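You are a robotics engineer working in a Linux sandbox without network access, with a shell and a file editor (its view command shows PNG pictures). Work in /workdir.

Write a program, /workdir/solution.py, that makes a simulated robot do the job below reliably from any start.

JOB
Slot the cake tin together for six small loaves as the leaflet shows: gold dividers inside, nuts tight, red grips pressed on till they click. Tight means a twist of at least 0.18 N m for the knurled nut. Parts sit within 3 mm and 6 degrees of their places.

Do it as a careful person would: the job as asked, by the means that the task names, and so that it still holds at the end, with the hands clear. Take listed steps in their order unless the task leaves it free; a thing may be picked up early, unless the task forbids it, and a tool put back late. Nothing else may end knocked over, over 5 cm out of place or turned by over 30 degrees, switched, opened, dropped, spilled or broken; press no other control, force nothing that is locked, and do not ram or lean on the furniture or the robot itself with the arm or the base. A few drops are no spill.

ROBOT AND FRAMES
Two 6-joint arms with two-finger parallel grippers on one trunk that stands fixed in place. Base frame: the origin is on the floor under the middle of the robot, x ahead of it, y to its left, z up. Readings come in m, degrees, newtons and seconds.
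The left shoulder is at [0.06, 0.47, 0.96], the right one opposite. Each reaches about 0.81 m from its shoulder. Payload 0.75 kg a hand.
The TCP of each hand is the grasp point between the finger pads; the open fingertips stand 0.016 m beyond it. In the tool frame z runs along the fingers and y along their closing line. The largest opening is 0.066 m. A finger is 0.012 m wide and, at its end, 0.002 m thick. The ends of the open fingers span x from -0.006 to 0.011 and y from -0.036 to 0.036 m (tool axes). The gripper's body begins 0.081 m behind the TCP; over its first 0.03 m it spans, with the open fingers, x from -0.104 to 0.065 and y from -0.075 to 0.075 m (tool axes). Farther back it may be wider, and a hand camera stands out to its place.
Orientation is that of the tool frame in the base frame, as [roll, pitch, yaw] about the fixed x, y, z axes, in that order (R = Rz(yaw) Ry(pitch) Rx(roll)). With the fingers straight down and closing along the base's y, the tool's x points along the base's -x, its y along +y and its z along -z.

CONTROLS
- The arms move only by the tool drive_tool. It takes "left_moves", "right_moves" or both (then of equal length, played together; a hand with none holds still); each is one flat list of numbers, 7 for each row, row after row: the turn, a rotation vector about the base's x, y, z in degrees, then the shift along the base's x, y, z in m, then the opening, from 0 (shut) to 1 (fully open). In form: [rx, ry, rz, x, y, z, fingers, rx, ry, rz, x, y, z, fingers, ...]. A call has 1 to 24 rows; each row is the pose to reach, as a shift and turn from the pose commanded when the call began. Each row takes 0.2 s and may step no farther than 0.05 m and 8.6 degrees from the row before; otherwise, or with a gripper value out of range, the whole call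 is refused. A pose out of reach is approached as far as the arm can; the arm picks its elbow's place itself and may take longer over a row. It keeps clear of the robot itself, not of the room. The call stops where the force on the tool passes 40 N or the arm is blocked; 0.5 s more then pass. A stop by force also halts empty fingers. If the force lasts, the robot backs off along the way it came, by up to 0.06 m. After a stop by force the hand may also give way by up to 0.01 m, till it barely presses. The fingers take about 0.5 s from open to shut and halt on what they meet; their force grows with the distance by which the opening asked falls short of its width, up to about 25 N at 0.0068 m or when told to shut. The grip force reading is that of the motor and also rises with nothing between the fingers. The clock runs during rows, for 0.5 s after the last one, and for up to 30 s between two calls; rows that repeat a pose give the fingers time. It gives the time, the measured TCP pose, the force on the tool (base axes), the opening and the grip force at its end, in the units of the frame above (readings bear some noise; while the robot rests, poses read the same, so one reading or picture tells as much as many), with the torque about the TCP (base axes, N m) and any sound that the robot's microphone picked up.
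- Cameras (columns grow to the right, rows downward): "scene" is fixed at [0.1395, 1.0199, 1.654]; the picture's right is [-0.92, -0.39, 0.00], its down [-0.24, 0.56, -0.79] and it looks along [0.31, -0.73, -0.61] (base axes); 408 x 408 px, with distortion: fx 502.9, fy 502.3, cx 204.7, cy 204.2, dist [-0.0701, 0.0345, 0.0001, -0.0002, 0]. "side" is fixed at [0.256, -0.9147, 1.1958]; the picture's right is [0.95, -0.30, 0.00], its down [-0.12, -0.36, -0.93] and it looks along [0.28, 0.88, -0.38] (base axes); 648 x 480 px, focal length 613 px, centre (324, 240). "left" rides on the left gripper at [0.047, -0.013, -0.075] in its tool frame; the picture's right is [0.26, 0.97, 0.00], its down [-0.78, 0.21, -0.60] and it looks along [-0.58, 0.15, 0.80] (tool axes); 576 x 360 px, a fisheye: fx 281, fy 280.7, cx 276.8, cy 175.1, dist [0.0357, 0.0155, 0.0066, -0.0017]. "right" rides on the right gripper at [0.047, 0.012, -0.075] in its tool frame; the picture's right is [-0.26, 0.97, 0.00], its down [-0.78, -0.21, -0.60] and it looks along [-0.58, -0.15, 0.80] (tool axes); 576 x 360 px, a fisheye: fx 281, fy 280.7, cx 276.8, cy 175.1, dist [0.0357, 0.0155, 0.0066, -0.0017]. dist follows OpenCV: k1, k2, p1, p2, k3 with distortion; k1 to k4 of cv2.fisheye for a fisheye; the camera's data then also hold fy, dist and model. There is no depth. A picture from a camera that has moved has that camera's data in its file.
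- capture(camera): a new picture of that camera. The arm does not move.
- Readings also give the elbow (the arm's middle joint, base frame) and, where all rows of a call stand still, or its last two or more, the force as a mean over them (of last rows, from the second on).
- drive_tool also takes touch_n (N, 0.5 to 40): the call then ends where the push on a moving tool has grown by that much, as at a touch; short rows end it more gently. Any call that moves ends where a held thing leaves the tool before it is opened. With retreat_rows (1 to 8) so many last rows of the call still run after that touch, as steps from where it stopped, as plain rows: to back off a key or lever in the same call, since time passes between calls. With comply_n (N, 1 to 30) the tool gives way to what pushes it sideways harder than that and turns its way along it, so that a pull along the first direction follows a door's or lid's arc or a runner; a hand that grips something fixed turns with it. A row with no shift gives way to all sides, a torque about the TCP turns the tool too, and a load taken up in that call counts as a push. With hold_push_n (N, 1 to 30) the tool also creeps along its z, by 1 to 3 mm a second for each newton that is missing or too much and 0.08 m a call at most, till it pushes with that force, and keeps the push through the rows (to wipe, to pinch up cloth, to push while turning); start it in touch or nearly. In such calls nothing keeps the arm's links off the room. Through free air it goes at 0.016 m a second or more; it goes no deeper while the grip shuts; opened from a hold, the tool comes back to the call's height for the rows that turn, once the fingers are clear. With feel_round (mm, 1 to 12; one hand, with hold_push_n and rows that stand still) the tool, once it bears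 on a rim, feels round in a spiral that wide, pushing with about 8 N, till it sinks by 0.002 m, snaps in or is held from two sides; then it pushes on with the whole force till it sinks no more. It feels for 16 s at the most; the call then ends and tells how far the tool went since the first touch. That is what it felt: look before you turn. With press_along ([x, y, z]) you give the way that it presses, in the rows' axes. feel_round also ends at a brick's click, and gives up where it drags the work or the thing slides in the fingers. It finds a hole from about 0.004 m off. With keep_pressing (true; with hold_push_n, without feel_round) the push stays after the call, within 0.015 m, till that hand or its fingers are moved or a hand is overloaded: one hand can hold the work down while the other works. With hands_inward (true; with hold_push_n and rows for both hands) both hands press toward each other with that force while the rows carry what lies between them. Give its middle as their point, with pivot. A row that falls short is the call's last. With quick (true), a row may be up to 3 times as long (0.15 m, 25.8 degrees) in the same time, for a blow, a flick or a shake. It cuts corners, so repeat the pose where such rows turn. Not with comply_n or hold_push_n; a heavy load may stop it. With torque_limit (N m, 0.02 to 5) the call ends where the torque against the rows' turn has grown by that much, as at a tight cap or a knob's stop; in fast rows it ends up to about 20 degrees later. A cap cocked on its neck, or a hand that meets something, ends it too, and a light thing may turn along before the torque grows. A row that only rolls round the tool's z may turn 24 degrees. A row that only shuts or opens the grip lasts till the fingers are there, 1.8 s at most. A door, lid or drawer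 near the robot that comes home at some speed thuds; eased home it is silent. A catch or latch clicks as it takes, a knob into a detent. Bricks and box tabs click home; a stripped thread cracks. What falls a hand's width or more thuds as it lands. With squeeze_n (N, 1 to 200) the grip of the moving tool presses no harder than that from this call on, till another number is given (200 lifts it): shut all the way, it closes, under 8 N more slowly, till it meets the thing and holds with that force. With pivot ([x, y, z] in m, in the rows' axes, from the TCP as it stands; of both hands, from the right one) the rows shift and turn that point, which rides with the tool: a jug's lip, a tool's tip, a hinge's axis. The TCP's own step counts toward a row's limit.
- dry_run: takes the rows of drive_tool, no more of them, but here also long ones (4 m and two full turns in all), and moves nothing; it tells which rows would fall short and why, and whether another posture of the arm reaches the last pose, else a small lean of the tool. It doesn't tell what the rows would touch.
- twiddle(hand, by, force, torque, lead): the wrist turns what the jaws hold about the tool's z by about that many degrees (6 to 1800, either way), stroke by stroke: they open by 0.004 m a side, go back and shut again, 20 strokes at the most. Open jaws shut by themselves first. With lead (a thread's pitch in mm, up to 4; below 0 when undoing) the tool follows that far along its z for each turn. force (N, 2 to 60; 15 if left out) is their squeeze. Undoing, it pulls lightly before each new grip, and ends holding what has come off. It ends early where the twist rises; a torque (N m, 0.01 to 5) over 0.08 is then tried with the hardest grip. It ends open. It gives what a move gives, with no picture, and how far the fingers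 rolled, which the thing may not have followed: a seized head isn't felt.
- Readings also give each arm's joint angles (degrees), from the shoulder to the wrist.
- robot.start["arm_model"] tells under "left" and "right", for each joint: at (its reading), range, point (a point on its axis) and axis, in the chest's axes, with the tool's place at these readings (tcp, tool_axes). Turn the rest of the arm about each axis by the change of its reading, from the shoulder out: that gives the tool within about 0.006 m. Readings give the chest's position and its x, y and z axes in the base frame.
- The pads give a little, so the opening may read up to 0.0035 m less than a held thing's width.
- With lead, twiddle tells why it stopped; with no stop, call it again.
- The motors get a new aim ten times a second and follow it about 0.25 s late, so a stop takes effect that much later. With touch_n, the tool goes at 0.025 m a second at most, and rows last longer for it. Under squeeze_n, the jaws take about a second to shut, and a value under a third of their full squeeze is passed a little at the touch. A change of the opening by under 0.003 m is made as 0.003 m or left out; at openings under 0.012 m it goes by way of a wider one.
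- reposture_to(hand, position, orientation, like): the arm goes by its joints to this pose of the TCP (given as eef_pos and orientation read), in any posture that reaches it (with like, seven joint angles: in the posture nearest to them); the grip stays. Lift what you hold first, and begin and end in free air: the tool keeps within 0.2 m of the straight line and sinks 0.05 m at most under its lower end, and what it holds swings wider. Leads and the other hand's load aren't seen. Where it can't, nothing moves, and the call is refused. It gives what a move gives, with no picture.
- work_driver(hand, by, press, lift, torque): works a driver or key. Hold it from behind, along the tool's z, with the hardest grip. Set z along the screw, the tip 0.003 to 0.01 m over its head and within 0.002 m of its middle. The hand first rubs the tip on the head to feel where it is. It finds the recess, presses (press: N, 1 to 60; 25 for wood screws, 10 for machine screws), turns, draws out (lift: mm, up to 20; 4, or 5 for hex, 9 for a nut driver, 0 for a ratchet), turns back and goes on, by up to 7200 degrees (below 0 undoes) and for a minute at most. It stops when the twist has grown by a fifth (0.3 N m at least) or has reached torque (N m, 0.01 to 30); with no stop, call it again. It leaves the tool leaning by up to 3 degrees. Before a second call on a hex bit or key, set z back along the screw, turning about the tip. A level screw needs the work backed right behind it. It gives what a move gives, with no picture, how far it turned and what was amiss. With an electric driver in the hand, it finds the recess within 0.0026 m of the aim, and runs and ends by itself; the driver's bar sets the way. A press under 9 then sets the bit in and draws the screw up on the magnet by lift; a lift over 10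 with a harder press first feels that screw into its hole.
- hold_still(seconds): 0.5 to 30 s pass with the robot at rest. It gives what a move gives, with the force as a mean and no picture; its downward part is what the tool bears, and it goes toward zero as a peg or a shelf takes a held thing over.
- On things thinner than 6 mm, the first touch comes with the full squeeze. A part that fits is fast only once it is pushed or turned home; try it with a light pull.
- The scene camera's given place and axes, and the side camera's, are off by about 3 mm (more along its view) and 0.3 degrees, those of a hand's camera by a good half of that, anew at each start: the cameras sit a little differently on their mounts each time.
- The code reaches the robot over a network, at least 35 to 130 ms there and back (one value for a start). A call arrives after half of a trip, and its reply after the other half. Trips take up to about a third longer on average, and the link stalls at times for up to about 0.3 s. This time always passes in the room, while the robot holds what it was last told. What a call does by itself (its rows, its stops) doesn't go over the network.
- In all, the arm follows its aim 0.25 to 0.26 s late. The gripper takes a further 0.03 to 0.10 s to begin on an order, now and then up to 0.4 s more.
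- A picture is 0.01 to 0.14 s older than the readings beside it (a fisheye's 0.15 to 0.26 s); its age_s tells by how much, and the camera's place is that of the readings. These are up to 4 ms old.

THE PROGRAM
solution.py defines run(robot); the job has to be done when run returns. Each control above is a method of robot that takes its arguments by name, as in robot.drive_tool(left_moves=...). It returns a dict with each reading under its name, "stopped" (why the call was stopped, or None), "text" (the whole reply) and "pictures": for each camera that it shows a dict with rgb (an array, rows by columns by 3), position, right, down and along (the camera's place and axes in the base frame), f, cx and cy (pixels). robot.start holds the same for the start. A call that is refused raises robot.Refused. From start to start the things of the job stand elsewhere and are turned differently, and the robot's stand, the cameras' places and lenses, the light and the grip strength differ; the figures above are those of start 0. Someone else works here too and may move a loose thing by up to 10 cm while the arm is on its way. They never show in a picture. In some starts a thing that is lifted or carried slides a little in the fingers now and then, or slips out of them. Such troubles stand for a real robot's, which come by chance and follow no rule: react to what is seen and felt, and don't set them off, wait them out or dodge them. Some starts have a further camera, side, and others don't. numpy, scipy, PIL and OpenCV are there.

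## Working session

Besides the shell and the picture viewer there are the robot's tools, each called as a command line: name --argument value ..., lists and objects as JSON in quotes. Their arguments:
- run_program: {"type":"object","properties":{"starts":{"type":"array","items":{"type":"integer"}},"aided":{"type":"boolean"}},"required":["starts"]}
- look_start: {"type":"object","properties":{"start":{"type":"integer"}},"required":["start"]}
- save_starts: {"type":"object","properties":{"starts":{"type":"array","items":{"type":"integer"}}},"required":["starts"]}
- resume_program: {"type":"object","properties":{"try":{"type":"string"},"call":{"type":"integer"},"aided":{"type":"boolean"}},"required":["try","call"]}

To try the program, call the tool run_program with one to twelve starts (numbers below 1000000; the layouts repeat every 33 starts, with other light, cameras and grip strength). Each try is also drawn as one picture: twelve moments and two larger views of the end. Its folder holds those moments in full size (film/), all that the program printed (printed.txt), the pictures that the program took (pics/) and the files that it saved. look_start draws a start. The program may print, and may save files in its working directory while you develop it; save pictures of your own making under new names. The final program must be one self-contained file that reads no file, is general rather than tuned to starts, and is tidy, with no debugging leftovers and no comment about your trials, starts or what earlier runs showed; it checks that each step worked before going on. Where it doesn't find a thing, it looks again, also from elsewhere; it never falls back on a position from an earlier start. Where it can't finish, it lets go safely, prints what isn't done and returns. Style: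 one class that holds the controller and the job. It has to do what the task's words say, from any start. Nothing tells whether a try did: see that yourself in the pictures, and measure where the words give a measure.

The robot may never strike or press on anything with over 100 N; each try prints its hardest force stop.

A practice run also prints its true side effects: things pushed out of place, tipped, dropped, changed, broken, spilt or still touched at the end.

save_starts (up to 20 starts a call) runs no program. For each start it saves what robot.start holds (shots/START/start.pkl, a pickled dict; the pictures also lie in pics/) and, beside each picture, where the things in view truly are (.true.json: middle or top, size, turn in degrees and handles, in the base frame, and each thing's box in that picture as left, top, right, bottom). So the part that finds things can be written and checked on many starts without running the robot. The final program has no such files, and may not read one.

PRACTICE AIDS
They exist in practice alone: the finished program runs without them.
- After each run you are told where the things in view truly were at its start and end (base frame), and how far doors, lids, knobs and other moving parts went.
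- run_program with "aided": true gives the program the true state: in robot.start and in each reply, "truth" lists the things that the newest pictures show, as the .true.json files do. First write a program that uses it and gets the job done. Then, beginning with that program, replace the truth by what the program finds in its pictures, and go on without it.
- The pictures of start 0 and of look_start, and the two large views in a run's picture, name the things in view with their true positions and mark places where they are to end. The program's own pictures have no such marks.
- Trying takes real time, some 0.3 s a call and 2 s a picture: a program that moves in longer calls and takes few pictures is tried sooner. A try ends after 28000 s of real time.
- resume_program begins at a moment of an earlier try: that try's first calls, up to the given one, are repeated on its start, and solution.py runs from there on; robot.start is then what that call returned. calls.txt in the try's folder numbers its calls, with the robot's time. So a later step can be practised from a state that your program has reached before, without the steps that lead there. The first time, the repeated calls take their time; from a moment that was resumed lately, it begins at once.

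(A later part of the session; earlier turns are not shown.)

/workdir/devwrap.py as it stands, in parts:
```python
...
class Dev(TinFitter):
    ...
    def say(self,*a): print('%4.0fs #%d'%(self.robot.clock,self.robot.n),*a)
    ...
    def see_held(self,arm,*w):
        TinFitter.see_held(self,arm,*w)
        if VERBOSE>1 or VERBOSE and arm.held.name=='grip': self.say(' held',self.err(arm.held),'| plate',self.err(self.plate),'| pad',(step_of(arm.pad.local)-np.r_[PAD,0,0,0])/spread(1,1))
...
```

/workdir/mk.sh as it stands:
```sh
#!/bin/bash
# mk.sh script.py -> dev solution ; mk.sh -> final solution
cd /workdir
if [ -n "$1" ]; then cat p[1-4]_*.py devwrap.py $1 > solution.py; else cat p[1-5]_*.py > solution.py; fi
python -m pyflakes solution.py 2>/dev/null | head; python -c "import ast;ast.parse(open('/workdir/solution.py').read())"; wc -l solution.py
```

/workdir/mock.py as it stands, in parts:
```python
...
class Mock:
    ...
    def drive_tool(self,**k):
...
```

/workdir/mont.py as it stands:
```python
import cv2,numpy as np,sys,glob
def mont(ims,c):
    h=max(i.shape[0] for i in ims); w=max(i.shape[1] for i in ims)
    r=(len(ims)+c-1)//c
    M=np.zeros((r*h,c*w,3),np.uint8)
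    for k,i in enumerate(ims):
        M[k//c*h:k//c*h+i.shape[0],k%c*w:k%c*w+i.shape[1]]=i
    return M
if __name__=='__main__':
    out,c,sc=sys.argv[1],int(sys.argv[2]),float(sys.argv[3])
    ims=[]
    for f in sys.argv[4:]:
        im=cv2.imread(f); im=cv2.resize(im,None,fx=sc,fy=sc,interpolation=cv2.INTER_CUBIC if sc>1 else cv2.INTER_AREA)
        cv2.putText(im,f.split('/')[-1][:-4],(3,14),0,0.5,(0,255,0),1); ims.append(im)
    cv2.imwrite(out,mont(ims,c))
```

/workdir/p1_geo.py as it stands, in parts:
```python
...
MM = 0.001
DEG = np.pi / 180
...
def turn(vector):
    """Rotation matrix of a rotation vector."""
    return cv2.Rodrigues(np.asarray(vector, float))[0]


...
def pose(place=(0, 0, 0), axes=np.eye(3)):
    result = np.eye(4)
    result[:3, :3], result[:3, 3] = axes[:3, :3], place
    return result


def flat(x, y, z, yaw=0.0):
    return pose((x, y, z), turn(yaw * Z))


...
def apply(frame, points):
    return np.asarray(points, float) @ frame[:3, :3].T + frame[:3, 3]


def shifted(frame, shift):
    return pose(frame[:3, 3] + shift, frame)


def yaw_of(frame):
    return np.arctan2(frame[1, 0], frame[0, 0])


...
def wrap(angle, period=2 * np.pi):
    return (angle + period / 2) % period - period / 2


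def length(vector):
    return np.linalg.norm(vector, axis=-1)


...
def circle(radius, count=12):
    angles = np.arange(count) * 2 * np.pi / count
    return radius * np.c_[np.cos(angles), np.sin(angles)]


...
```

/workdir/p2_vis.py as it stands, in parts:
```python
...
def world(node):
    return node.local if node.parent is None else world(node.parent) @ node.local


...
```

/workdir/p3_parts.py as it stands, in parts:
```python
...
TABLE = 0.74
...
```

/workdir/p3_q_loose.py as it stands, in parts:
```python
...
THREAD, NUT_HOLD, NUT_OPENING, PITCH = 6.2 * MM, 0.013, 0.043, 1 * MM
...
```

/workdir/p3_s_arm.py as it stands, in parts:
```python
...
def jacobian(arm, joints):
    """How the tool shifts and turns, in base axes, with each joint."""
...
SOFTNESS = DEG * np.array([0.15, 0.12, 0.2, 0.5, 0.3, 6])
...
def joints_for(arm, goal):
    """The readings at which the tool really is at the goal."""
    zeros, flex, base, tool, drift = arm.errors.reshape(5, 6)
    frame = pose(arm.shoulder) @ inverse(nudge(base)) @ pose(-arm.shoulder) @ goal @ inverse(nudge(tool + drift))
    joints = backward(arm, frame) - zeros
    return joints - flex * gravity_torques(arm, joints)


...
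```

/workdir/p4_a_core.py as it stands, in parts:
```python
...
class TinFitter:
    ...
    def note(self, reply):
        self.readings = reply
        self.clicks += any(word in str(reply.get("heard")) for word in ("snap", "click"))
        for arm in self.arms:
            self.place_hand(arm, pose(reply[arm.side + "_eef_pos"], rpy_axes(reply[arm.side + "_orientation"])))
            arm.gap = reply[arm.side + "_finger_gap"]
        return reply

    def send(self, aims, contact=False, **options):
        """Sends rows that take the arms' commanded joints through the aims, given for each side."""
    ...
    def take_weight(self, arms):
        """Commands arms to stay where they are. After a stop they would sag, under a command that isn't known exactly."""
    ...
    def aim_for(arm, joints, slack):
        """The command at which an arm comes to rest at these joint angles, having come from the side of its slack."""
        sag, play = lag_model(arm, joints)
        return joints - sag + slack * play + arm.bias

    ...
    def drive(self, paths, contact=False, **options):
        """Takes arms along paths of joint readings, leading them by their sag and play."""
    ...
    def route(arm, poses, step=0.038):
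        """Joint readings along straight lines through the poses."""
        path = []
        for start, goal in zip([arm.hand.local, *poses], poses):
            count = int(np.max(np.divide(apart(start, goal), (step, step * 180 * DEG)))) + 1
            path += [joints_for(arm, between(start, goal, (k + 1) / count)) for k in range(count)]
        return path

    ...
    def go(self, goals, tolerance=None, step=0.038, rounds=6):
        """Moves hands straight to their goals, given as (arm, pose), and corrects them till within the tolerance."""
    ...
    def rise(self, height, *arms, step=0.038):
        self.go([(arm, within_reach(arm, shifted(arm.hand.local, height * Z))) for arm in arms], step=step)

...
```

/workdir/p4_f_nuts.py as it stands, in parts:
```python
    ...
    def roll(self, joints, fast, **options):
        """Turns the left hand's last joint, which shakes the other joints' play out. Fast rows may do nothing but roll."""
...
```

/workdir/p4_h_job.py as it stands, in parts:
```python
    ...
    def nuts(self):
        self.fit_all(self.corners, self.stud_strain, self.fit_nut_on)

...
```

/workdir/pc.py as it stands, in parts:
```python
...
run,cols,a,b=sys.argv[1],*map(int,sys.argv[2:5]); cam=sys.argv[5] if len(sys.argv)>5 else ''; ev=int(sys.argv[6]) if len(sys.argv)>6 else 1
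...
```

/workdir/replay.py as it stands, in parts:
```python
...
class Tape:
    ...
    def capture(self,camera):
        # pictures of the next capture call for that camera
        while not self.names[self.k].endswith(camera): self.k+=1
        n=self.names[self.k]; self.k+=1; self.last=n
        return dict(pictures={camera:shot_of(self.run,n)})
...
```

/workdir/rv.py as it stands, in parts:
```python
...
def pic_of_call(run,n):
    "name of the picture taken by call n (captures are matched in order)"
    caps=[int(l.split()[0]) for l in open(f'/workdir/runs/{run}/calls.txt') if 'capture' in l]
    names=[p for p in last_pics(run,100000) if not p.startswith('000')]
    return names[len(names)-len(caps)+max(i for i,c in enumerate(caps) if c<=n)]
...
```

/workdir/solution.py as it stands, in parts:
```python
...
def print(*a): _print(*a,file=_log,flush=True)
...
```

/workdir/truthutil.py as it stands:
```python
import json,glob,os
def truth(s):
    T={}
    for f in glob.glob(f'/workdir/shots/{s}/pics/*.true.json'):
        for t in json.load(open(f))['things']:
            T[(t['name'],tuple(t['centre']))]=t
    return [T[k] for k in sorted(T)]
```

```bash
cd /workdir && sed -n '14,60p' runs/045_start41/log.txt | cut -c1-170; cat pc.py pk.py
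```

```text
 295s #197 lowered left -0.3 in 24 calls seat err 0.8 [ 0.6 -0.  -0.9 -0.2  0.   0.1] t0
== checkpoint 3 call 198 t=297
 315s #211 slid small stand [64.1 -2.   0. ] got [62.9 -3.6] -0.7 [0.7 5.5 0. ] y0.4 t0 gap 1.6
 356s #247 lowered left -0.3 in 20 calls seat err 0.3 [-0.2  0.  -0.3  0.2 -0.   0. ] t0
== checkpoint 4 call 248 t=361
 406s #293 lowered left 0.2 in 27 calls seat err 0.3 [ 0.7  0.2 -0.  -0.2 -0.2 -0.1] t0
 451s #334 lowered left -0.2 in 26 calls seat err 0.0 [ 0.7  0.5 -0.7  0.2 -0.1 -0.2] t0
== checkpoint 5 call 335 t=453
 494s #375 lowered left -0.1 in 24 calls seat err 0.0 [ 0.5  0.6 -0.4 -0.  -0.  -0.1] t0
 542s #418 lowered left -0.2 in 26 calls seat err 0.1 [ 1.1  1.2 -0.2 -0.2 -0.2 -0.2] t0
 545s #422  offset 1.6 grid [ 0.1 -0.5  0.2] max 1.8
 554s #432  offset 3.1 grid [ 2.1 -0.7  0.2] max 3.2
 556s #435  offset 3.0 grid [ 2.2 -0.8  0.2] max 3.2
 558s #438  offset 2.2 grid [ 1.6 -0.6  0.2] max 2.2
 560s #441  offset 0.6 grid [-0.1 -0.5  0.2] max 1.1
 562s #444  offset 0.2 grid [-0.4 -0.6  0.2] max 1.6
 566s #449  offset 0.6 grid [-0.3 -0.7  0.2] max 1.7
== checkpoint 6 call 450 t=568
 613s #490   lower left 4.8 [ 1.4 -1.4] Fz 13.3
 646s #515  close False [('l', '0.0', array([2. , 0.9, 1.3]))]
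 659s #526  close False [('l', '0.0', array([ 0. ,  0.5, -1. ]))]
 661s #528 !! RuntimeError nuts:2596/fit_all:2593/fit_nut_on:2740/fit_nut_on:2378/screw_down:2354/regrip:2321
Trouble: can't get hold of a nut on its stud
 682s #540  shows nut False [ 17.1 -25.2  72.8] y-32.5 t97
 682s #540 recovered [ 2.   2.8 -0. ] y0.5 t0
== checkpoint 6 call 541 t=684
 725s #578   lower left 2.7 [-0.3  0.1] Fz 7.4
 816s #623    6.2 6.2 6.3 5.4 4.8 4.1 3.1 2.0 -157:15/13 -151:26/25 -149:32/28 | z 1.0 twist 0.24 walk [-1.   0.3 -0.1] gap 24.6
 820s #628 nut True ['-', '-', '-', '45@821'] [ 1.5  2.2 -0. ] y-0.3 t0 grid [ 0.  -0.   0.2] max 0.5
== checkpoint 6 call 629 t=822
 853s #653 turned [445.9 -28.8] 66 off [7.3 2.5] -0.1 [ 1.2  1.7 -0. ] y0.6 t0 ['-', '-', '-', '46@821']
 907s #691   lower left 3.0 [ 0.5 -0.3] Fz 12.3
 989s #731    6.2 5.4 4.5 3.7 2.6 -156:3/5 -72:3/11 -66:6/5 18:1/5 101:7/2 162:8/-1 | z 0.9 twist 0.04 walk [ 1.   0.8 -0.4] gap 23.9
1013s #743    -157:8/4 -72:7/11 -66:5/4 17:8/5 101:4/2 160:1/-5S | z 0.0 twist 0.03 walk [-1.5  0.5 -0.3] gap 23.9
1027s #756    -156:2/3 -154:0/-12S -148:17/18 -144:22/26 -142:29/31 | z 0.3 twist 0.25 walk [-0.6 -0.6  0.3] gap 23.9
1031s #761 nut True ['187@821', '-', '-', '46@821'] [ 1.4  3.  -0. ] y0.6 t0 grid [ 0.8 -0.4  0.2] max 1.4
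== checkpoint 6 call 762 t=1032
1057s #781 turned [470.9 -14.4] -22 off [10.1 -0.1] 1.3 [-0.   1.5 -0. ] y-0.1 t0 ['187@821', '-', '-', '45@821']
1115s #825   lower left 2.4 [ 0.8 -0.2] Fz 10.6
   look 854 l 0.18 n191 strain 2.4 7 9 3 - - - - - 26 28 - - 14
1211s #871    6.2 5.4 4.5 3.6 2.7 -156:6/4 -73:7/7 10:9/5 95:4/-1 162:6/8 | z 1.6 twist 0.03 walk [ 3.  -0.8 -0.9] gap 23.9
1237s #886    -156:6/2 -72:2/7 11:0/8 95:5/3 148:3/-12S 153:24/25 156:29/26 158:31/28 | z 0.5 twist 0.25 walk [-1.9 -1.5 -0.8] gap 24.2
1240s #891 nut True ['187@821', '343@821', '-', '46@821'] [0.1 1.8 0. ] y0.4 t0 grid [ 0.  -0.4  0.2] max 1.0
== checkpoint 6 call 892 t=1242
1275s #914 turned [495.9  16. ] -95 off [5.2 6.6] 4.3 [0.2 2.7 0. ] y-0.3 t0 ['187@821', '342@821', '-', '44@821']
1383s #953 !! RuntimeError nuts:2596/fit_all:2593/fit_nut_on:2740/fit_nut_on:2366/fetch:1812
Trouble: can't find another nut
# pc.py run cols from to [cam] [every] -> montage of pictures taken by calls from..to
import sys,glob,os,cv2,numpy as np
run,cols,a,b=sys.argv[1],*map(int,sys.argv[2:5]); cam=sys.argv[5] if len(sys.argv)>5 else ''; ev=int(sys.argv[6]) if len(sys.argv)>6 else 1
F=[f for f in sorted(glob.glob(f'/workdir/runs/{run}/pics/*.png'),key=lambda s:int(os.path.basename(s).split('_')[0])) if not os.path.basename(f).startswith('000')]
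caps=[l.split()[:2] for l in open(f'/workdir/runs/{run}/calls.txt') if 'capture' in l][-len(F):]
I=[]
for f,(n,t) in [(f,c) for f,c in zip(F,caps) if a<=int(c[0])+1<=b and cam in os.path.basename(f)][::ev]:
    im=cv2.imread(f); s=min(480/im.shape[1],300/im.shape[0]); im=cv2.resize(im,None,fx=s,fy=s,interpolation=cv2.INTER_AREA); c=np.zeros((300,480,3),np.uint8); c[:im.shape[0],:im.shape[1]]=im
    cv2.putText(c,'#%d %ss %s'%(int(n)+1,t,os.path.basename(f)[:-4]),(4,16),0,0.55,(0,255,255),2); I.append(c)
print(len(I))
while len(I)%cols: I.append(I[0]*0)
cv2.imwrite('/workdir/v/a.png',np.vstack([np.hstack(I[i:i+cols]) for i in range(0,len(I),cols)]))
import sys,glob,os,cv2,numpy as np
# pk.py cols run:name ... -> v/a.png
cols=int(sys.argv[1]); I=[]
for a in sys.argv[2:]:
    run,name=a.split(':'); f=glob.glob(f'/workdir/runs/{run}/pics/{name}*.png')[0]
    im=cv2.imread(f); s=min(480/im.shape[1],300/im.shape[0]); im=cv2.resize(im,None,fx=s,fy=s,interpolation=cv2.INTER_AREA); c=np.zeros((300,480,3),np.uint8); c[:im.shape[0],:im.shape[1]]=im
    cv2.putText(c,run[4:]+' '+os.path.basename(f)[:-4],(4,16),0,0.55,(0,255,255),2); I.append(c)
while len(I)%cols: I.append(I[0]*0)
cv2.imwrite('/workdir/v/a.png',np.vstack([np.hstack(I[i:i+cols]) for i in range(0,len(I),cols)]))
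```

```bash
cd /workdir && cat > s8.py <<'EOF'
VERBOSE=1; KEEP=False; MOST=5
def true_nut(self,c):
    self.robot.capture(camera='left'); T=self.robot.truth; P=[t for t in T if 'plate' in t['name']][0]
    N=min([t for t in T if 'nut' in t['name']],key=lambda t:length(t['centre']-world(self.left.held)[:3,3]))
    F=flat(*P['centre'][:2],TABLE,yaw_of(self.plate.local)+wrap(P['yaw']*DEG-yaw_of(self.plate.local),np.pi/2))
    return (N['centre']-apply(F@c.seat,THREAD*Z))/MM,'t%d'%N['tilt'],np.array(P['centre'][:2])/MM
def set_nut(self,corner):
    arm, nut = self.left, self.left.held
    for k,(dx,dy,wide,push) in enumerate([(0,0,0,0),(2,-2,5,5),(-2,2,5,5),(2,2,5,5),(-2,-2,5,5),(0,0,5,5),(3,-3,8,5),(2,-2,3,5)]):
        self.see_held(arm)
        miss = apply(self.plate.local @ corner.seat, THREAD * Z) - world(nut)[:3, 3]
        tool = shifted(arm.hand.local, miss)
        tool = pose(tool[:3, 3], turn(np.cross(tool[:3, 2], -Z)) @ tool[:3, :3])
        self.go([(arm, shifted(tool, np.array([dx,dy,7 if k else 14])*MM))], 0.7 * MM, 0.012)
        if not k: continue
        self.say('before',(arm.hand.local-tool)[:3,3]/MM,true_nut(self,corner))
        down=arm.read[:3,:3]@arm.hand.local[:3,:3].T@-Z
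        r=self.note(self.robot.drive_tool(left_moves=[0.]*14,hold_push_n=push,feel_round=wide,press_along=down.tolist()))
        self.say(' felt',(arm.hand.local-tool)[:3,3]/MM,true_nut(self,corner),r['left_ft_force'],[l for l in r['text'].split('\n') if 'left_' not in l and 'right_' not in l and 'chest' not in l and 'truth' not in l and 'clock' not in l][:3])
        self.take_weight([arm])
        self.say(' synced',(arm.hand.local-tool)[:3,3]/MM)
        z=arm.hand.local[2,3]; self.rise(0.008,arm); self.say(' pulled',(arm.hand.local[2,3]-z)/MM,true_nut(self,corner))
        if arm.hand.local[2,3]-z<0.005:
            up=shifted(arm.hand.local,0.004*Z); self.go([(arm,up@flat(0,0,0,-40*DEG))]); self.go([(arm,shifted(up,0.008*Z)@flat(0,0,0,-40*DEG))]); self.go([(arm,shifted(up,0.008*Z))]); self.say(' undone',true_nut(self,corner))
    raise KeyboardInterrupt
Dev.set_nut=set_nut
def script(j,index):
    j.take_weight(j.arms); j.index=index; j.nuts()
EOF
./mk.sh s8.py
```

```text
2793 solution.py
```

resume_program --try "045_start35" --call 423 --aided true

```text
start 35: the program ran to its end; ended at 728 s after 128 calls; force stops 0; side effects: tin floor is still touched; tin nut2 is still touched; picture: runs/048_start35/film.png
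truly, at the start (base frame, m): tin floor plate middle [0.555, -0.012, 0.782], turned -93.0 degrees; side wall middle [0.565, 0.28, 0.783], turned -90.0 degrees; side wall middle [0.675, 0.28, 0.783], turned -90.0 degrees; middle divider middle [0.62, 0.28, 0.783], turned -90.0 degrees; end wall middle [0.524, -0.221, 0.783], turned 3.0 degrees; end wall middle [0.531, -0.34, 0.783], turned 3.0 degrees; cross divider middle [0.527, -0.281, 0.783], turned 3.0 degrees; cross divider middle [0.534, -0.4, 0.783], turned 3.0 degrees; knurled nut middle [0.456, 0.477, 0.747], turned 128.0 degrees; knurled nut middle [0.376, 0.494, 0.747], turned 118.0 degrees; knurled nut middle [0.532, 0.247, 0.755], turned -105.0 degrees; knurled nut middle [0.432, 0.162, 0.755], turned 76.0 degrees; tin grip middle [0.477, 0.385, 0.756], turned -32.0 degrees; tin grip middle [0.443, 0.223, 0.756], turned -112.0 degrees; small wall stand middle [0.545, 0.28, 0.754], turned -90.0 degrees; large wall stand middle [0.529, -0.31, 0.754], turned -87.0 degrees
truly, at the end (base frame, m): tin floor plate middle [0.381, -0.031, 0.782], turned -41.0 degrees; side wall middle [0.323, -0.1, 0.779], turned -41.0 degrees; side wall middle [0.442, 0.035, 0.779], turned -41.0 degrees; middle divider middle [0.383, -0.032, 0.779], turned -41.0 degrees; end wall middle [0.45, -0.091, 0.779], turned 49.0 degrees; end wall middle [0.314, 0.027, 0.779], turned 49.0 degrees; cross divider middle [0.405, -0.052, 0.779], turned 49.0 degrees; cross divider middle [0.36, -0.013, 0.779], turned 49.0 degrees; knurled nut middle [0.456, 0.477, 0.747], turned 128.0 degrees; knurled nut middle [0.376, 0.494, 0.747], turned 118.0 degrees; knurled nut middle [0.38, 0.107, 0.838], turned -28.0 degrees; knurled nut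 middle [0.396, 0.164, 0.755], turned 75.0 degrees; tin grip middle [0.442, 0.387, 0.756], turned -33.0 degrees; tin grip middle [0.407, 0.225, 0.756], turned -113.0 degrees; large wall stand middle [0.531, -0.341, 0.754], turned -85.0 degrees; small wall stand middle [0.509, 0.281, 0.754], turned -90.0 degrees
CRASH 728s KeyboardInterrupt() script:2793/nuts:2596/fit_all:2593/fit_nut_on:2740/fit_nut_on:2371/set_nut:2790
```

```bash
cd /workdir && cut -c1-330 runs/048_start35/log.txt
```

```text
 565s #464 before [ 0.8 -0.1  7.6] (array([0.6, 0. , 6.5]), 't1', array([395., -32.]))
 583s #466  felt [ 0.5 -3.2 -0.3] (array([-1.4, -1. , -0.5]), 't0', array([396., -34.])) [0.6, -0.9, 9.9] ["left joints allow a turn about the tool's z of: [270.0, -70.0]", 'the left tool went since the first touch: [-0.0029, -0.002, -0.0049]']
 583s #467  synced [ 0.4 -3.2 -0.3]
 584s #469  pulled 5.007199581062438 (array([ 0. , -0. ,  5.5]), 't1', array([396., -34.]))
 587s #474 before [-2.2  1.9  7.2] (array([-2.4,  2. ,  6.5]), 't1', array([396., -34.]))
 605s #476  felt [-6.  -0.9 -0.1] (array([ 1.4, -1. , -0.5]), 't0', array([393., -34.])) [-8.3, 8.4, 4.7] ["left joints allow a turn about the tool's z of: [270.0, -70.0]", 'the left tool went since the first touch: [-0.0052, 0.0002, -0.001]']
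 606s #477  synced [-6.  -0.8 -0.2]
 606s #479  pulled 1.2995484249402889 (array([ 1.4, -1. ,  3.5]), 't0', array([391., -33.]))
 611s #483  undone (array([ 1.4,  1. , 14.5]), 't0', array([391., -34.]))
 617s #491 before [1.8 2.6 7. ] (array([6.4, 4. , 6.5]), 't0', array([391., -34.]))
   [stop] 628s row 2 (left hand): it sank and bears again, or is held from two 
 628s #493  felt [17.5  4.  -4.9] (array([22.4,  5. , -5.5]), 't1', array([391., -34.])) [-1.8, 0.5, -1.1] ["left joints allow a turn about the tool's z of: [270.0, -80.0]", 'the left tool went since the first touch: [0.0131, 0.0037, -0.0102]', 'stopped in row 2 (left hand): it sank and bears again, or is held from two sides; th
 629s #494  synced [16.3  5.  -4.9]
 630s #496  pulled 7.534608479409011 (array([20.4,  7. ,  2.5]), 't1', array([391., -34.]))
 636s #504 before [-1.7 -0.7  6.2] (array([ 0.4, -1. ,  4.5]), 't0', array([391., -34.]))
 654s #506  felt [-8.2  2.4  0.4] (array([ 0.9, -0.9, -0.5]), 't0', array([387., -31.])) [-1.1, -1.2, 3.5] ["left joints allow a turn about the tool's z of: [270.0, -70.0]", 'the left tool went since the first touch: [-0.0066, 0.0028, -0.0009]']
 654s #507  synced [-8.3  2.3  0.2]
 655s #509  pulled -0.02686313825472908 (array([ 1.3, -0.8, -0.5]), 't0', array([385., -31.]))
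 660s #513  undone (array([ 2.3,  1.2, 11.5]), 't0', array([384., -31.]))
 666s #520 before [-0.3 -0.5  7.1] (array([ 3.3, -2.8,  5.5]), 't1', array([384., -31.]))
   [stop] 676s row 2 (left hand): it sank and bears again, or is held from two 
 676s #522  felt [-1.9  0.   1. ] (array([ 0.3, -0.8, -0.5]), 't0', array([385., -32.])) [-0.8, 2.6, 1.5] ["left joints allow a turn about the tool's z of: [260.0, -80.0]", 'the left tool went since the first touch: [-0.0021, 0.002, -0.0041]', 'stopped in row 2 (left hand): it sank and bears again, or is held from two sides; the
 677s #523  synced [-1.9  0.   1. ]
 678s #525  pulled 8.064393024681538 (array([ 0.3, -0.8,  8.5]), 't0', array([385., -32.]))
 682s #531 before [ 3.2 -3.1  6.9] (array([ 5.3, -3.8,  5.5]), 't0', array([385., -32.]))
 699s #533  felt [-4.   0.4  1.1] (array([-0.7, -0.8, -0.5]), 't0', array([384., -32.])) [9.0, -9.8, 4.4] ["left joints allow a turn about the tool's z of: [260.0, -80.0]", 'the left tool went since the first touch: [-0.0083, 0.0041, -0.0045]']
 700s #534  synced [-4.1  0.2  1. ]
 701s #536  pulled 5.690584245104269 (array([ 1.8, -1.7,  8.5]), 't1', array([381., -31.]))
 708s #546 before [ 1.1 -2.2  7.7] (array([ 6.8, -3.7,  5.5]), 't1', array([381., -31.]))
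 726s #548  felt [ 3.1 -0.5  5.7] (array([ 8.8, -1.7,  3.5]), 't0', array([381., -31.])) [4.1, -7.1, 6.0] ["left joints allow a turn about the tool's z of: [260.0, -80.0]", 'the left tool went since the first touch: [0.0007, 0.0031, -0.0002]']
 727s #549  synced [ 3.1 -0.4  5.7]
 728s #551  pulled 6.660680147104525 (array([ 8.8, -1.7, 10.5]), 't0', array([381., -31.]))
CRASH 728s KeyboardInterrupt() script:2793/nuts:2596/fit_all:2593/fit_nut_on:2740/fit_nut_on:2371/set_nut:2790
end calls 551 t 727.6
```

```bash
cd /workdir && cat > s8.py <<'EOF'
VERBOSE=1; KEEP=False; MOST=5
def push_lead(arm,force): return SOFTNESS * (-force * jacobian(arm, arm.joints)[2])
SPIRAL=[np.zeros(2),*circle(1.3*MM,5),*circle(2.6*MM,8)]
def set_nut(self,corner):
    arm, nut = self.left, self.left.held
    for k,(dx,dy,push,rollby) in enumerate([(0,0,0,0),(0,0,4,12),(1.4,-1.4,4,12),(-1.4,1.4,4,12),(1.4,1.4,4,12),(-1.4,-1.4,4,12),(2,-2,4,12),(1.4,-1.4,4,0),(1.4,1.4,4,0),(0,0,4,0),(1.4,-1.4,7,12)]):
        self.see_held(arm)
        miss = apply(self.plate.local @ corner.seat, THREAD * Z) - world(nut)[:3, 3]
        tool = shifted(arm.hand.local, miss)
        aim=tool = pose(tool[:3, 3], turn(np.cross(tool[:3, 2], -Z)) @ tool[:3, :3])
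        tool=shifted(tool,np.array([dx,dy,0])*MM)
        self.go([(arm, shifted(tool, (7 if k else 14)*MM*Z))], 0.7 * MM, 0.012)
        if not k: continue
        self.say('try',dx,dy,push,rollby,'before',(arm.hand.local-aim)[:3,3]/MM,'plate',self.plate.local[:2,3]/MM)
        self.go([(arm, shifted(tool, 3*MM*Z))]); out=[(arm.hand.local-aim)[:3,3]/MM]
        for i,off in enumerate(SPIRAL):
            z=arm.hand.local[2,3]-tool[2,3]
            if z<1.8*MM: break
            goal=shifted(tool,np.r_[off,z])@flat(0,0,0,rollby*DEG*(-1)**i)
            if rollby: self.roll(joints_for(arm,goal)+push_lead(arm,push),False)
            else:
                j=joints_for(arm,goal); sl=np.clip(np.clip(push_lead(arm,push)/(0.2*DEG),-1,1)+(j-arm.joints)/(0.1*DEG),-1,1); self.send({'left':[self.aim_for(arm,j,sl)+push_lead(arm,push)]},True)
            out.append((arm.hand.local-aim)[:3,3]/MM)
        self.say('  ',*out)
        self.drive({'left':self.route(arm,[shifted(pose(arm.hand.local[:3,3],tool),0.0*Z)@flat(0,0,0,-20*DEG)])},True)
        z=arm.hand.local[2,3]; self.rise(0.008,arm); self.say(' pulled %.1f'%((arm.hand.local[2,3]-z)/MM))
        self.go([(arm,shifted(aim,0.009*Z))])
    raise KeyboardInterrupt
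Dev.set_nut=set_nut
def script(j,index):
    j.take_weight(j.arms); j.index=index; j.nuts()
EOF
./mk.sh s8.py
```

```text
2796 solution.py
```

resume_program --try "045_start35" --call 423 --aided true

```text
start 35: the program ran to its end; ended at 678 s after 131 calls; force stops 0; side effects: tin floor is still touched; tin nut2 is still touched; picture: runs/049_start35/film.png
truly, at the start (base frame, m): tin floor plate middle [0.555, -0.012, 0.782], turned -93.0 degrees; side wall middle [0.565, 0.28, 0.783], turned -90.0 degrees; side wall middle [0.675, 0.28, 0.783], turned -90.0 degrees; middle divider middle [0.62, 0.28, 0.783], turned -90.0 degrees; end wall middle [0.524, -0.221, 0.783], turned 3.0 degrees; end wall middle [0.531, -0.34, 0.783], turned 3.0 degrees; cross divider middle [0.527, -0.281, 0.783], turned 3.0 degrees; cross divider middle [0.534, -0.4, 0.783], turned 3.0 degrees; knurled nut middle [0.456, 0.477, 0.747], turned 128.0 degrees; knurled nut middle [0.376, 0.494, 0.747], turned 118.0 degrees; knurled nut middle [0.532, 0.247, 0.755], turned -105.0 degrees; knurled nut middle [0.432, 0.162, 0.755], turned 76.0 degrees; tin grip middle [0.477, 0.385, 0.756], turned -32.0 degrees; tin grip middle [0.443, 0.223, 0.756], turned -112.0 degrees; small wall stand middle [0.545, 0.28, 0.754], turned -90.0 degrees; large wall stand middle [0.529, -0.31, 0.754], turned -87.0 degrees
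truly, at the end (base frame, m): tin floor plate middle [0.387, -0.022, 0.782], turned -44.0 degrees; side wall middle [0.324, -0.087, 0.779], turned -45.0 degrees; side wall middle [0.45, 0.041, 0.779], turned -44.0 degrees; middle divider middle [0.387, -0.023, 0.779], turned -45.0 degrees; end wall middle [0.451, -0.086, 0.779], turned 45.0 degrees; end wall middle [0.323, 0.04, 0.779], turned 45.0 degrees; cross divider middle [0.408, -0.044, 0.779], turned 46.0 degrees; cross divider middle [0.366, -0.002, 0.779], turned 45.0 degrees; knurled nut middle [0.456, 0.477, 0.747], turned 128.0 degrees; knurled nut middle [0.376, 0.494, 0.747], turned 118.0 degrees; knurled nut middle [0.386, 0.117, 0.827], turned -36.0 degrees; knurled nut middle [0.396, 0.164, 0.755], turned 75.0 degrees; tin grip middle [0.442, 0.387, 0.756], turned -33.0 degrees; tin grip middle [0.407, 0.225, 0.756], turned -113.0 degrees; small wall stand middle [0.509, 0.282, 0.754], turned -90.0 degrees; large wall stand middle [0.531, -0.341, 0.754], turned -85.0 degrees
CRASH 678s RuntimeError('the nut has slipped out of the fingers') script:2796/nuts:2596/fit_all:2593/fit_nut_on:2740/fit_nut_on:2371/set_nut:2790/drive:1370/send:1316
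```

```bash
cd /workdir && cut -c1-400 runs/049_start35/log.txt
```

```text
 560s #458 try 0 0 4 12 before [0.  0.8 7.5] plate [397.1 -32. ]
 577s #469    [0.4 0.8 4.7] [0.9 0.8 4.6] [ 0.1 -0.   4.6] [-0.1  0.5  4.1] [-1.5 -0.3  3. ] [-0.6  0.6  2.9] [-1.1  0.1  3. ] [-0.3  0.2  3.9] [-0.4 -0.2  3.9] [-1.2  0.7  2.1] [-2.8  0.2  0.6]
 578s #471  pulled 4.7
 587s #481 try 1.4 -1.4 4 12 before [ 1.7 -2.2  8.1] plate [395.4 -29.9]
 609s #496    [ 2.3 -2.8  5. ] [ 0.8 -2.7  4.8] [ 1.7 -1.   4.8] [ 2.1 -0.3  4.6] [2.9 0.3 4.6] [2.  0.3 4.8] [ 1.2 -0.3  5.2] [ 2.2 -0.4  6.5] [ 3.7 -0.4  6. ] [2.6 1.7 4.6] [2.7 1.8 4.6] [2.  1.4 4.7] [-1.1 -1.2  5.2] [ 1.  -2.8  6.5] [ 2.1 -2.1  7.1]
 611s #498  pulled 7.1
 614s #501 try -1.4 1.4 4 12 before [-1.6  1.8  6.9] plate [393.7 -29.9]
 636s #516    [-2.   2.3  4.3] [-1.6  2.5  4.3] [-2.   1.8  4.3] [-1.8  2.3  4.3] [-1.5  0.9  4.4] [-0.9  2.4  4.2] [-1.5  2.2  4.5] [-0.1  1.3  5.3] [0.8 2.1 5.3] [0.8 3.3 4.4] [-0.4  2.7  4.2] [-0.1  3.9  4.4] [-3.   1.4  4.9] [-1.5  0.5  5.7] [-0.5  0.   5.8]
 638s #518  pulled 5.7
 644s #526 try 1.4 1.4 4 12 before [0.6 0.8 6.7] plate [393.4 -30. ]
 666s #541    [ 1.9 -0.6  4.6] [0.8 0.8 4.6] [1.5 1.4 4.6] [1.7 2.1 4.6] [1.2 1.6 4.5] [1.4 2.4 4.6] [1.  2.2 4.7] [1.9 2.3 6.3] [2.9 2.  5.9] [2.1 3.7 4.9] [0.9 2.9 4.4] [1.3 3.9 4.4] [-1.1  1.8  5.2] [1.2 0.6 7.9] [0.6 0.5 8.4]
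 668s #543  pulled 8.7
 675s #551 try -1.4 -1.4 4 12 before [-0.9 -1.   6.4] plate [393.5 -30.2]
 677s #553    [-1.5 -0.9  2.6] [-1.5 -0.4  1.1]
CRASH 678s RuntimeError('the nut has slipped out of the fingers') script:2796/nuts:2596/fit_all:2593/fit_nut_on:2740/fit_nut_on:2371/set_nut:2790/drive:1370/send:1316
end calls 554 t 678.2
```

```bash
cd /workdir && sed -n '1,70p' runs/045_start64/log.txt | cut -c1-175; echo; sed -n '1,12p;40,70p' runs/045_start55/log.txt | cut -c1-175
```

```text
   3s #7 calibrate right [-0.9 -0.   0.6 -0.3 -1.8 -2. ] [-1.2 -0.2 -0.1  2.9  1.1 -2.1]
== checkpoint 1 call 13 t=41
  76s #33 slid large stand [  0.1 -36.7  -0. ] got [ -0.4 -33.1] 0.5 [-3.1  0.4  0. ] y89.6 t0 gap 1.6
  99s #53 turned [385.  -80.1] -50 off [-3.3 -2.1] 2.7 [-3.3  1.8  0. ] y-0.3 t0 ['-', '-', '-', '-']
== checkpoint 2 call 54 t=103
 148s #93 lowered left -0.0 in 22 calls seat err 0.8 [ 0.5 -0.5 -0.3 -0.1  0.   0.1] t0
 194s #128 lowered left -0.5 in 20 calls seat err 2.0 [ 1.9 -0.4 -0.9  0.  -0.  -0. ] t0
== checkpoint 3 call 129 t=195
 240s #167 lowered left 0.6 in 22 calls seat err 1.4 [ 1.2 -0.2 -0.4  0.  -0.1 -0.2] t0
== checkpoint 4 call 168 t=246
 300s #218 lowered left 0.3 in 36 calls seat err 0.0 [ 1.5  0.8 -0.7  0.4  0.1 -0. ] t0
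 348s #259 lowered left -1.0 in 27 calls seat err 0.0 [ 0.8  1.6 -0.8 -0.1  0.  -0.2] t0
== checkpoint 5 call 260 t=350
 389s #294 lowered left -0.1 in 21 calls seat err 0.0 [ 0.6  1.  -0.4 -0.1 -0.2 -0.1] t0
 440s #339 lowered left -0.8 in 27 calls seat err 0.0 [ 0.7  1.6 -0.3 -0.2 -0.2 -0.2] t0
 444s #343  offset -2.2 grid [-1.4  0.4  0.2] max 2.1
 453s #353  offset -1.9 grid [-1.7  0.5  0.2] max 2.6
 455s #356  offset -1.6 grid [-1.7  0.5  0.2] max 2.6
 457s #359  offset -1.3 grid [-1.6  0.6  0.2] max 2.2
 459s #362  offset -1.1 grid [-1.5  0.5  0.2] max 2.1
 461s #365  offset -0.5 grid [-0.9  0.7  0.3] max 1.9
 464s #368  offset 0.4 grid [-0.2  0.6  0.3] max 1.4
 468s #373  offset 0.8 grid [-0.1  0.5  0.2] max 1.0
== checkpoint 6 call 374 t=471
 513s #408   lower left 7.6 [1.  0.4] Fz 12.5
 521s #417   lower left 3.6 [-0.3 -0.4] Fz 10.9
 602s #456    6.2 5.1 4.3 3.5 2.7 -156:6/2 -72:4/0 11:5/3 94:8/7 162:3/5 | z 0.8 twist 0.02 walk [ 1.3 -1.   0.1] gap 24.0
 632s #474    -157:10/5 -73:9/5 10:2/6 94:0/4 133:2/-7S 139:14/13 145:18/23 147:20/24 150:23/27 152:32/32 | z 0.0 twist 0.26 walk [ 0.8 -0.1 -0.1] gap 24.1
 635s #479 nut True ['-', '181@821', '-', '-'] [-2.9  2.   0. ] y0.0 t0 grid [-0.   1.   0.2] max 1.4
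== checkpoint 6 call 480 t=638
 665s #501 turned [385.  -79.3] -146 off [ 6. -0.] -3.1 [-3.   0.7  0. ] y-0.1 t0 ['-', '181@821', '-', '-']
 680s #512  close False [('l', '0.0', array([ 0.1, -0.4, -0. ]))]
 686s #518   look_again nut [298.2 342.6 754.6] lean -0 calls 4 None | old [-15.8  54.6  -0.4] y-63.9 t0
 732s #560   lower left 2.8 [-0.3 -0.6] Fz 6.8
 831s #608    6.2 5.8 5.1 4.6 3.9 3.1 2.2 -156:4/0 -152:1/-6S -147:25/18 -143:34/25 -140:35/31 | z 1.8 twist 0.24 walk [-0.7  0.2 -0. ] gap 24.0
 834s #613 nut True ['-', '181@821', '174@821', '-'] [-2.8  0.4  0. ] y0.3 t0 grid [0.  1.2 0.2] max 1.6
== checkpoint 6 call 614 t=836
 836s #614 move nut [273.2 125.5 751.9] [-2.8  1.5 -0.1] y-2.8 t23
   [stop] 859s row 3 (left hand): the force on the tool passed its limit at 55 
 860s #629   lower left 9.3 [ 2.  -0.9] Fz 4.2
 866s #636   look_again nut [314.2 303.8 765.6] lean -0 calls 4 None | old [ -3.8 -13.2   5.6] y-10.8 t90
 866s #636  moved True [(array([310.3, 287.8, 755.3]), '[-3.7  1.8  0.3] y-66.0 t0')]
 914s #674   lower left 3.3 [0.5 0.3] Fz 11.4
1010s #721    6.2 5.5 4.6 3.9 3.1 2.5 -156:3/5 -72:6/2 11:5/2 95:2/8 162:5/4 | z 0.7 twist 0.02 walk [ 0.9 -0.8 -0.5] gap 24.0
1024s #731    -156:3/5 -133:1/-18S -128:24/22 -126:31/26 -123:35/31 | z 0.6 twist 0.25 walk [-0.7  0.8  0.6] gap 24.0
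1028s #736 nut True ['-', '180@821', '174@821', '274@821'] [-2.6  1.1  0. ] y-0.2 t0 grid [-0.3  1.   0.2] max 1.5
== checkpoint 6 call 737 t=1030
1062s #758 turned [385.  -79.4] 130 off [6.3 2.1] -1.0 [-2.7  0.7 -0. ] y-0.1 t0 ['-', '181@821', '174@821', '274@821']
1151s #777 move nut [716.4 462.8 747.8] [402.4 133.8 -12.2] y15.0 t90
   look 779 l 0.00 n0 strain 0.0 - - - - - - - - - - - - -
   look 781 l 0.00 n0 strain 0.0 - - - - - - - - - - - - -
1177s #781   look_again nut [716.4 462.8 747.8] lean 32 calls 4 None | old [402.4 133.8 -12.2] y15.0 t90
1177s #781  moved False [(array([452. , 389.5, 748.3]), '[-3.   3.5 -3.7] y1.3 t81')]
1259s #799 move nut [714.8 462.6 747.9] [400.8 133.6 -12.1] y15.0 t90
   look 801 l 0.00 n0 strain 0.0 - - - - - - - - - - - - -
   look 803 l 0.00 n0 strain 0.0 - - - - - - - - - - - - -
1285s #803   look_again nut [714.8 462.6 747.9] lean 32 calls 4 None | old [400.8 133.6 -12.1] y15.0 t90
1285s #803  moved False [(array([451.7, 389.7, 748.3]), '[-3.3  3.7 -3.7] y1.3 t81')]
1425s #841 !! RuntimeError nuts:2596/fit_all:2593/fit_nut_on:2740/fit_nut_on:2366/fetch:1812
Trouble: can't find another nut
1433s #848 recovered [-2.2  0.5 -0. ] y-0.1 t0
== checkpoint 6 call 849 t=1435
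1574s #887 !! RuntimeError nuts:2596/fit_all:2593/fit_nut_on:2740/fit_nut_on:2366/fetch:1812
Trouble: can't find another nut
1582s #894 recovered [-2.1  0.3 -0. ] y-0.1 t0
== checkpoint 6 call 895 t=1584
1664s #913 move nut [715.7 461.7 747.9] [401.7 132.7 -12.1] y15.0 t90
   look 915 l 0.00 n0 strain 0.0 - - - - - - - - - - - - -
   look 917 l 0.00 n0 strain 0.0 - - - - - - - - - - - - -
1687s #917   look_again nut [715.7 461.7 747.9] lean 32 calls 4 None | old [401.7 132.7 -12.1] y15.0 t90

== checkpoint 1 call 13 t=39
  49s #17 move nut [446.2  34.7 751.9] [-0.8 -0.3 -0.1] y72.2 t22
  67s #28  close False [('l', '0.0', array([-0.1, -0.6,  0.8]))]
  75s #34   look_again nut [446.5  34.8 751.9] lean 16 calls 4 None | old [30.5 66.8  4.9] y89.0 t0
  75s #34  moved False [(array([509.8, 297.1, 755.9]), '[-0.2  1.1 -0.1] y-0.1 t90')]
  98s #50 slid large stand [  1.4 -20.6  -0. ] got [  1.7 -22.7] 0.6 [-0.9 -1.2  0. ] y-89.5 t0 gap 1.8
   [sound] 121s #65 thud
 162s #107 turned [ 394.3 -132.4] 120 off [ 7.2 -3.3] -3.9 [-0.5  0.3 -0. ] y0.1 t0 ['-', '-', '-', '-']
== checkpoint 2 call 108 t=166
 185s #124 slid small stand [-50.  -0.  -0.] got [-47.7   3.4] 0.7 [-0.9  0.6  0. ] y0.7 t0 gap 1.8
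 231s #163 lowered left 0.4 in 20 calls seat err 2.1 [-0.5 -0.1 -1.2 -1.6 -0.  -0. ] t4
 277s #201 lowered left -0.2 in 22 calls seat err 0.9 [-0.4  0.1 -0.   0.4 -0.2 -0.1] t0
 752s #601    6.2 5.4 4.6 3.8 2.9 -156:3/5 -73:10/10 -66:8/7 17:7/3 101:8/6 162:3/3 | z 1.1 twist 0.04 walk [-0.2  1.7 -0.8] gap 24.1
 778s #616    -156:5/3 -73:14/10 -66:11/6 17:9/2 101:12/9 107:12/7 155:3/-22S 160:29/28 | z 0.3 twist 0.04 walk [-1.   0.9 -0.6] gap 24.1
 791s #626    -156:2/4 -153:3/-25S -149:37/30 -147:40/39 | z 0.5 twist 0.29 walk [1.7 2.2 0.3] gap 24.1
 795s #631 nut True ['34@821', '-', '-', '-'] [-0.6  0.4 -0. ] y0.0 t0 grid [ 0.5 -0.2  0.2] max 1.1
== checkpoint 6 call 632 t=797
 852s #673 turned [ 394.3 -130.1] 138 off [2. 1.] 2.3 [ 0.3 -0.1 -0. ] y0.3 t0 ['31@821', '-', '-', '-']
 894s #709   lower left 3.7 [ 0.  -0.2] Fz 8.4
 995s #756    6.2 6.4 5.5 4.7 3.8 3.2 2.1 -157:12/9 -151:24/25 -149:33/28 | z 0.9 twist 0.24 walk [ 0.1 -0.2 -0. ] gap 24.1
 999s #761 nut True ['31@821', '-', '-', '23@821'] [ 0.2  0.3 -0. ] y0.3 t0 grid [ 0.  -0.7  0.2] max 1.0
== checkpoint 6 call 762 t=1000
1062s #803 turned [ 394.3 -130.8] -130 off [0.1 1.1] 4.1 [ 0.4  0.4 -0. ] y0.4 t0 ['29@821', '-', '-', '17@821']
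1108s #841   lower left 2.9 [-0.  -0.4] Fz 13.6
1194s #884    6.2 4.9 4.2 3.5 2.6 -156:6/4 -73:8/3 11:2/1 | z 1.2 twist 0.01 walk [-6.5 -3.2  0.4] gap 24.1
1216s #895    -156:5/1 -72:4/7 11:5/4 95:2/8 162:8/6 | z 0.6 twist 0.03 walk [-3.  -1.2 -1. ] gap 24.1
1235s #907    -156:3/1 -73:7/4 -6:2/-20S -1:28/31 0:35/30 | z 0.2 twist 0.27 walk [-2.4  0.4 -0.6] gap 24.1
1239s #912 nut True ['29@821', '-', '314@821', '17@821'] [-0.4  0.5 -0. ] y-0.3 t0 grid [0.1 0.1 0.2] max 1.1
== checkpoint 6 call 913 t=1241
1284s #937 turned [ 394.3 -126.3] -33 off [ 7.  -5.7] 1.1 [-0.7  1.  -0. ] y-0.2 t0 ['29@821', '-', '316@821', '17@821']
1398s #975 !! RuntimeError nuts:2596/fit_all:2593/fit_nut_on:2740/fit_nut_on:2366/fetch:1812
Trouble: can't find another nut
1406s #982 recovered [ 0.   0.7 -0. ] y-0.1 t0
== checkpoint 6 call 983 t=1408
1518s #1021 !! RuntimeError nuts:2596/fit_all:2593/fit_nut_on:2740/fit_nut_on:2366/fetch:1812
Trouble: can't find another nut
1526s #1028 recovered [-0.3  0.9 -0. ] y-0.1 t0
== checkpoint 6 call 1029 t=1528
1639s #1067 !! RuntimeError nuts:2596/fit_all:2593/fit_nut_on:2740/fit_nut_on:2366/fetch:1812
Trouble: can't find another nut
1647s #1074 recovered [ 0.1  0.6 -0. ] y-0.1 t0
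== checkpoint 6 call 1075 t=1648
1759s #1113 !! RuntimeError nuts:2596/fit_all:2593/fit_nut_on:2740/fit_nut_on:2366/fetch:1812
```

```bash
cd /workdir && python - <<'EOF'
from rv import *
for run,cs in (('045_start64',(505,516,518)),('045_start55',(20,32,34))):
    print([pic_of_call(run,c-1) for c in cs])
EOF
grep -n "attempt else 0.045" runs/045_start64/solution.py; python pc.py 045_start64 3 502 520; cp v/a.png v/b.png; python pc.py 045_start55 3 17 35; python -c "
import cv2,numpy as np
cv2.imwrite('/workdir/v/a.png',np.vstack([cv2.imread('/workdir/v/b.png'),cv2.imread('/workdir/v/a.png')]))"
```

```text
['547_left', '547_left', '560_left']
['023_left', '023_left', '038_left']
1732:            reach = 0.12 if attempt else 0.045
4
4
```

View /workdir/v/a.png

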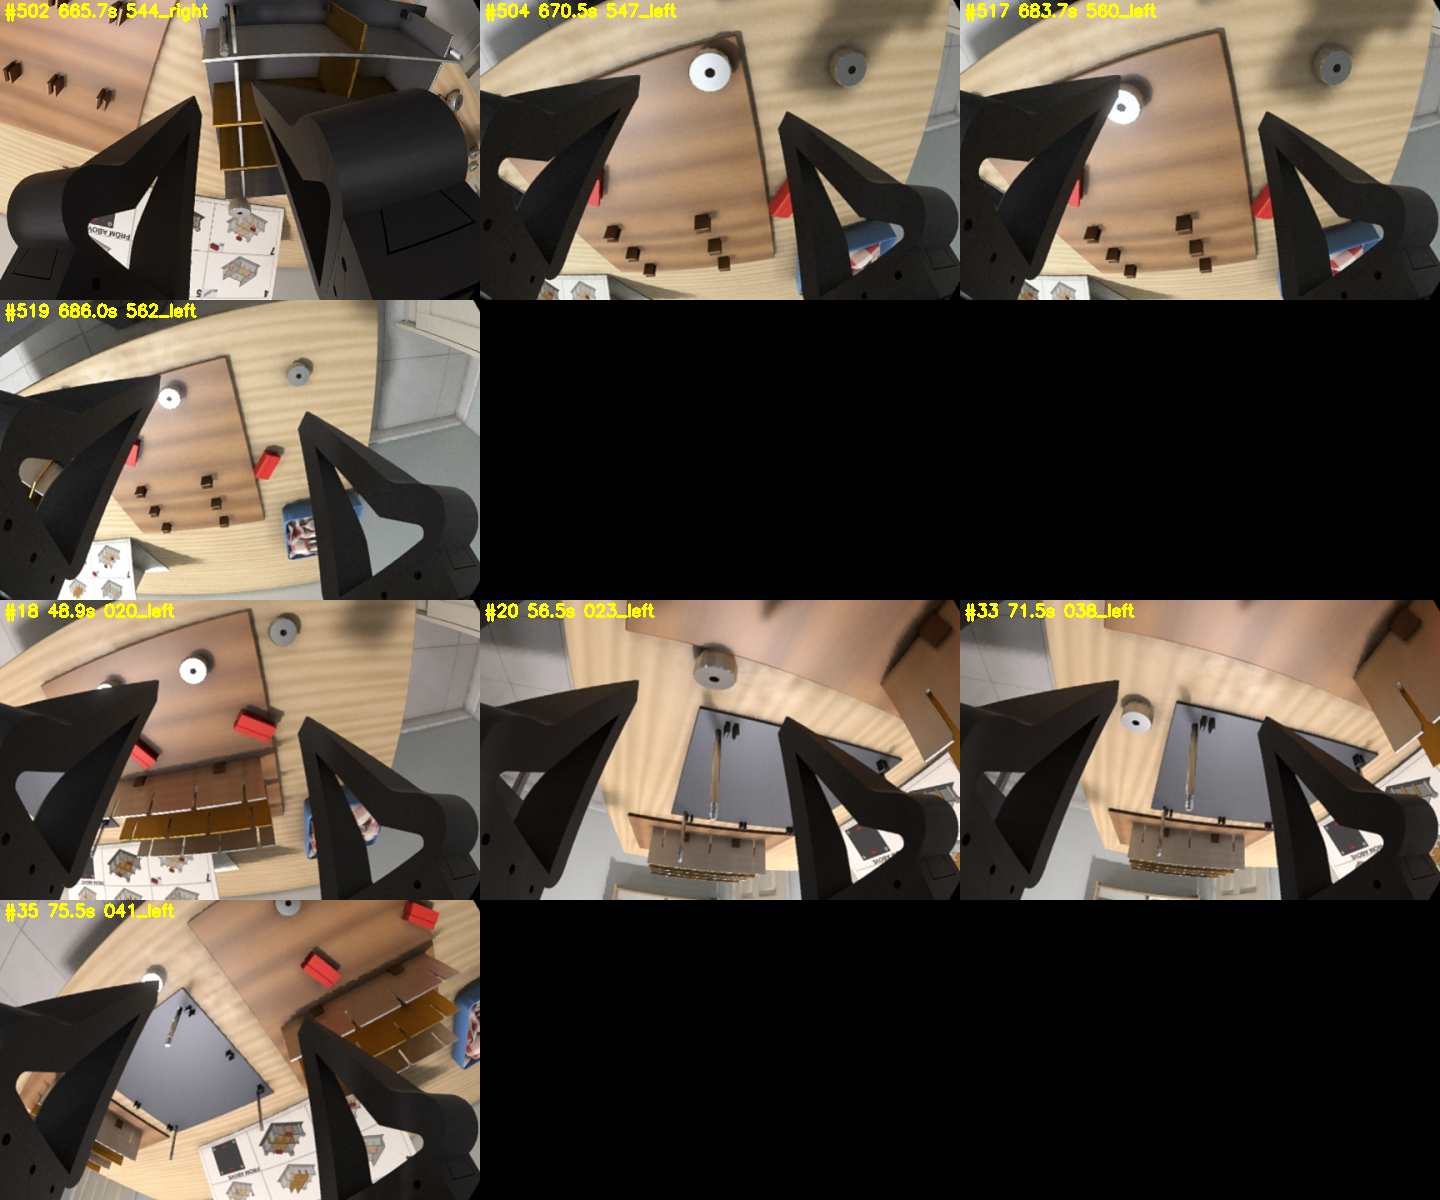

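```bash
cd /workdir && for r in runs/04[345]_start*; do grep -B1 -E "look_again" $r/log.txt | grep -E "look_again|close False|lower left" | grep -v "71[0-9]\.[0-9] 46" | sed "s|^|${r:5} |" | cut -c1-165; done
```

```text
044_start3 1438s #964   look_again grip [419.2 244.4 756.1] lean 48 calls 4 [-3.9  6.1 -0. ] y0.6 t90 | old [2.2 2.4 0.1] y0.4 t90
044_start3 1454s #968   look_again grip [413.4 248.1 756. ] lean 48 calls 4 [2.4 2.3 0. ] y0.7 t90 | old [-3.6  6.1 -0. ] y0.6 t90
044_start3 1468s #972   look_again grip [419.5 244.3 756. ] lean 48 calls 4 [-3.5  6.  -0. ] y0.6 t90 | old [2.5 2.3 0. ] y0.7 t90
045_start35 1444s #1048   look_again grip [408.9 252.7 755.8] lean -36 calls 4 [ 3.  -0.7 -0.1] y0.3 t90 | old [-2.1  0.7 -0.2] y0.3 t90
045_start37  434s #335  close False [('l', '0.0', array([-0.9, -0.6, -0.5]))]
045_start37  440s #341   look_again nut [336.1 304.5 755. ] lean -0 calls 4 None | old [-27.9 -24.5   0. ] y89.0 t0
045_start42 1512s #1003  close False [('l', '0.0', array([-0.3,  0.2, -0.3]))]
045_start42 1522s #1009   look_again grip [411.2 189.3 759.4] lean 32 calls 4 None | old [-51.8 -60.7   0.4] y-6.9 t0
045_start55   67s #28  close False [('l', '0.0', array([-0.1, -0.6,  0.8]))]
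045_start55   75s #34   look_again nut [446.5  34.8 751.9] lean 16 calls 4 None | old [30.5 66.8  4.9] y89.0 t0
045_start64  680s #512  close False [('l', '0.0', array([ 0.1, -0.4, -0. ]))]
045_start64  686s #518   look_again nut [298.2 342.6 754.6] lean -0 calls 4 None | old [-15.8  54.6  -0.4] y-63.9 t0
045_start64  860s #629   lower left 9.3 [ 2.  -0.9] Fz 4.2
045_start64  866s #636   look_again nut [314.2 303.8 765.6] lean -0 calls 4 None | old [ -3.8 -13.2   5.6] y-10.8 t90
```

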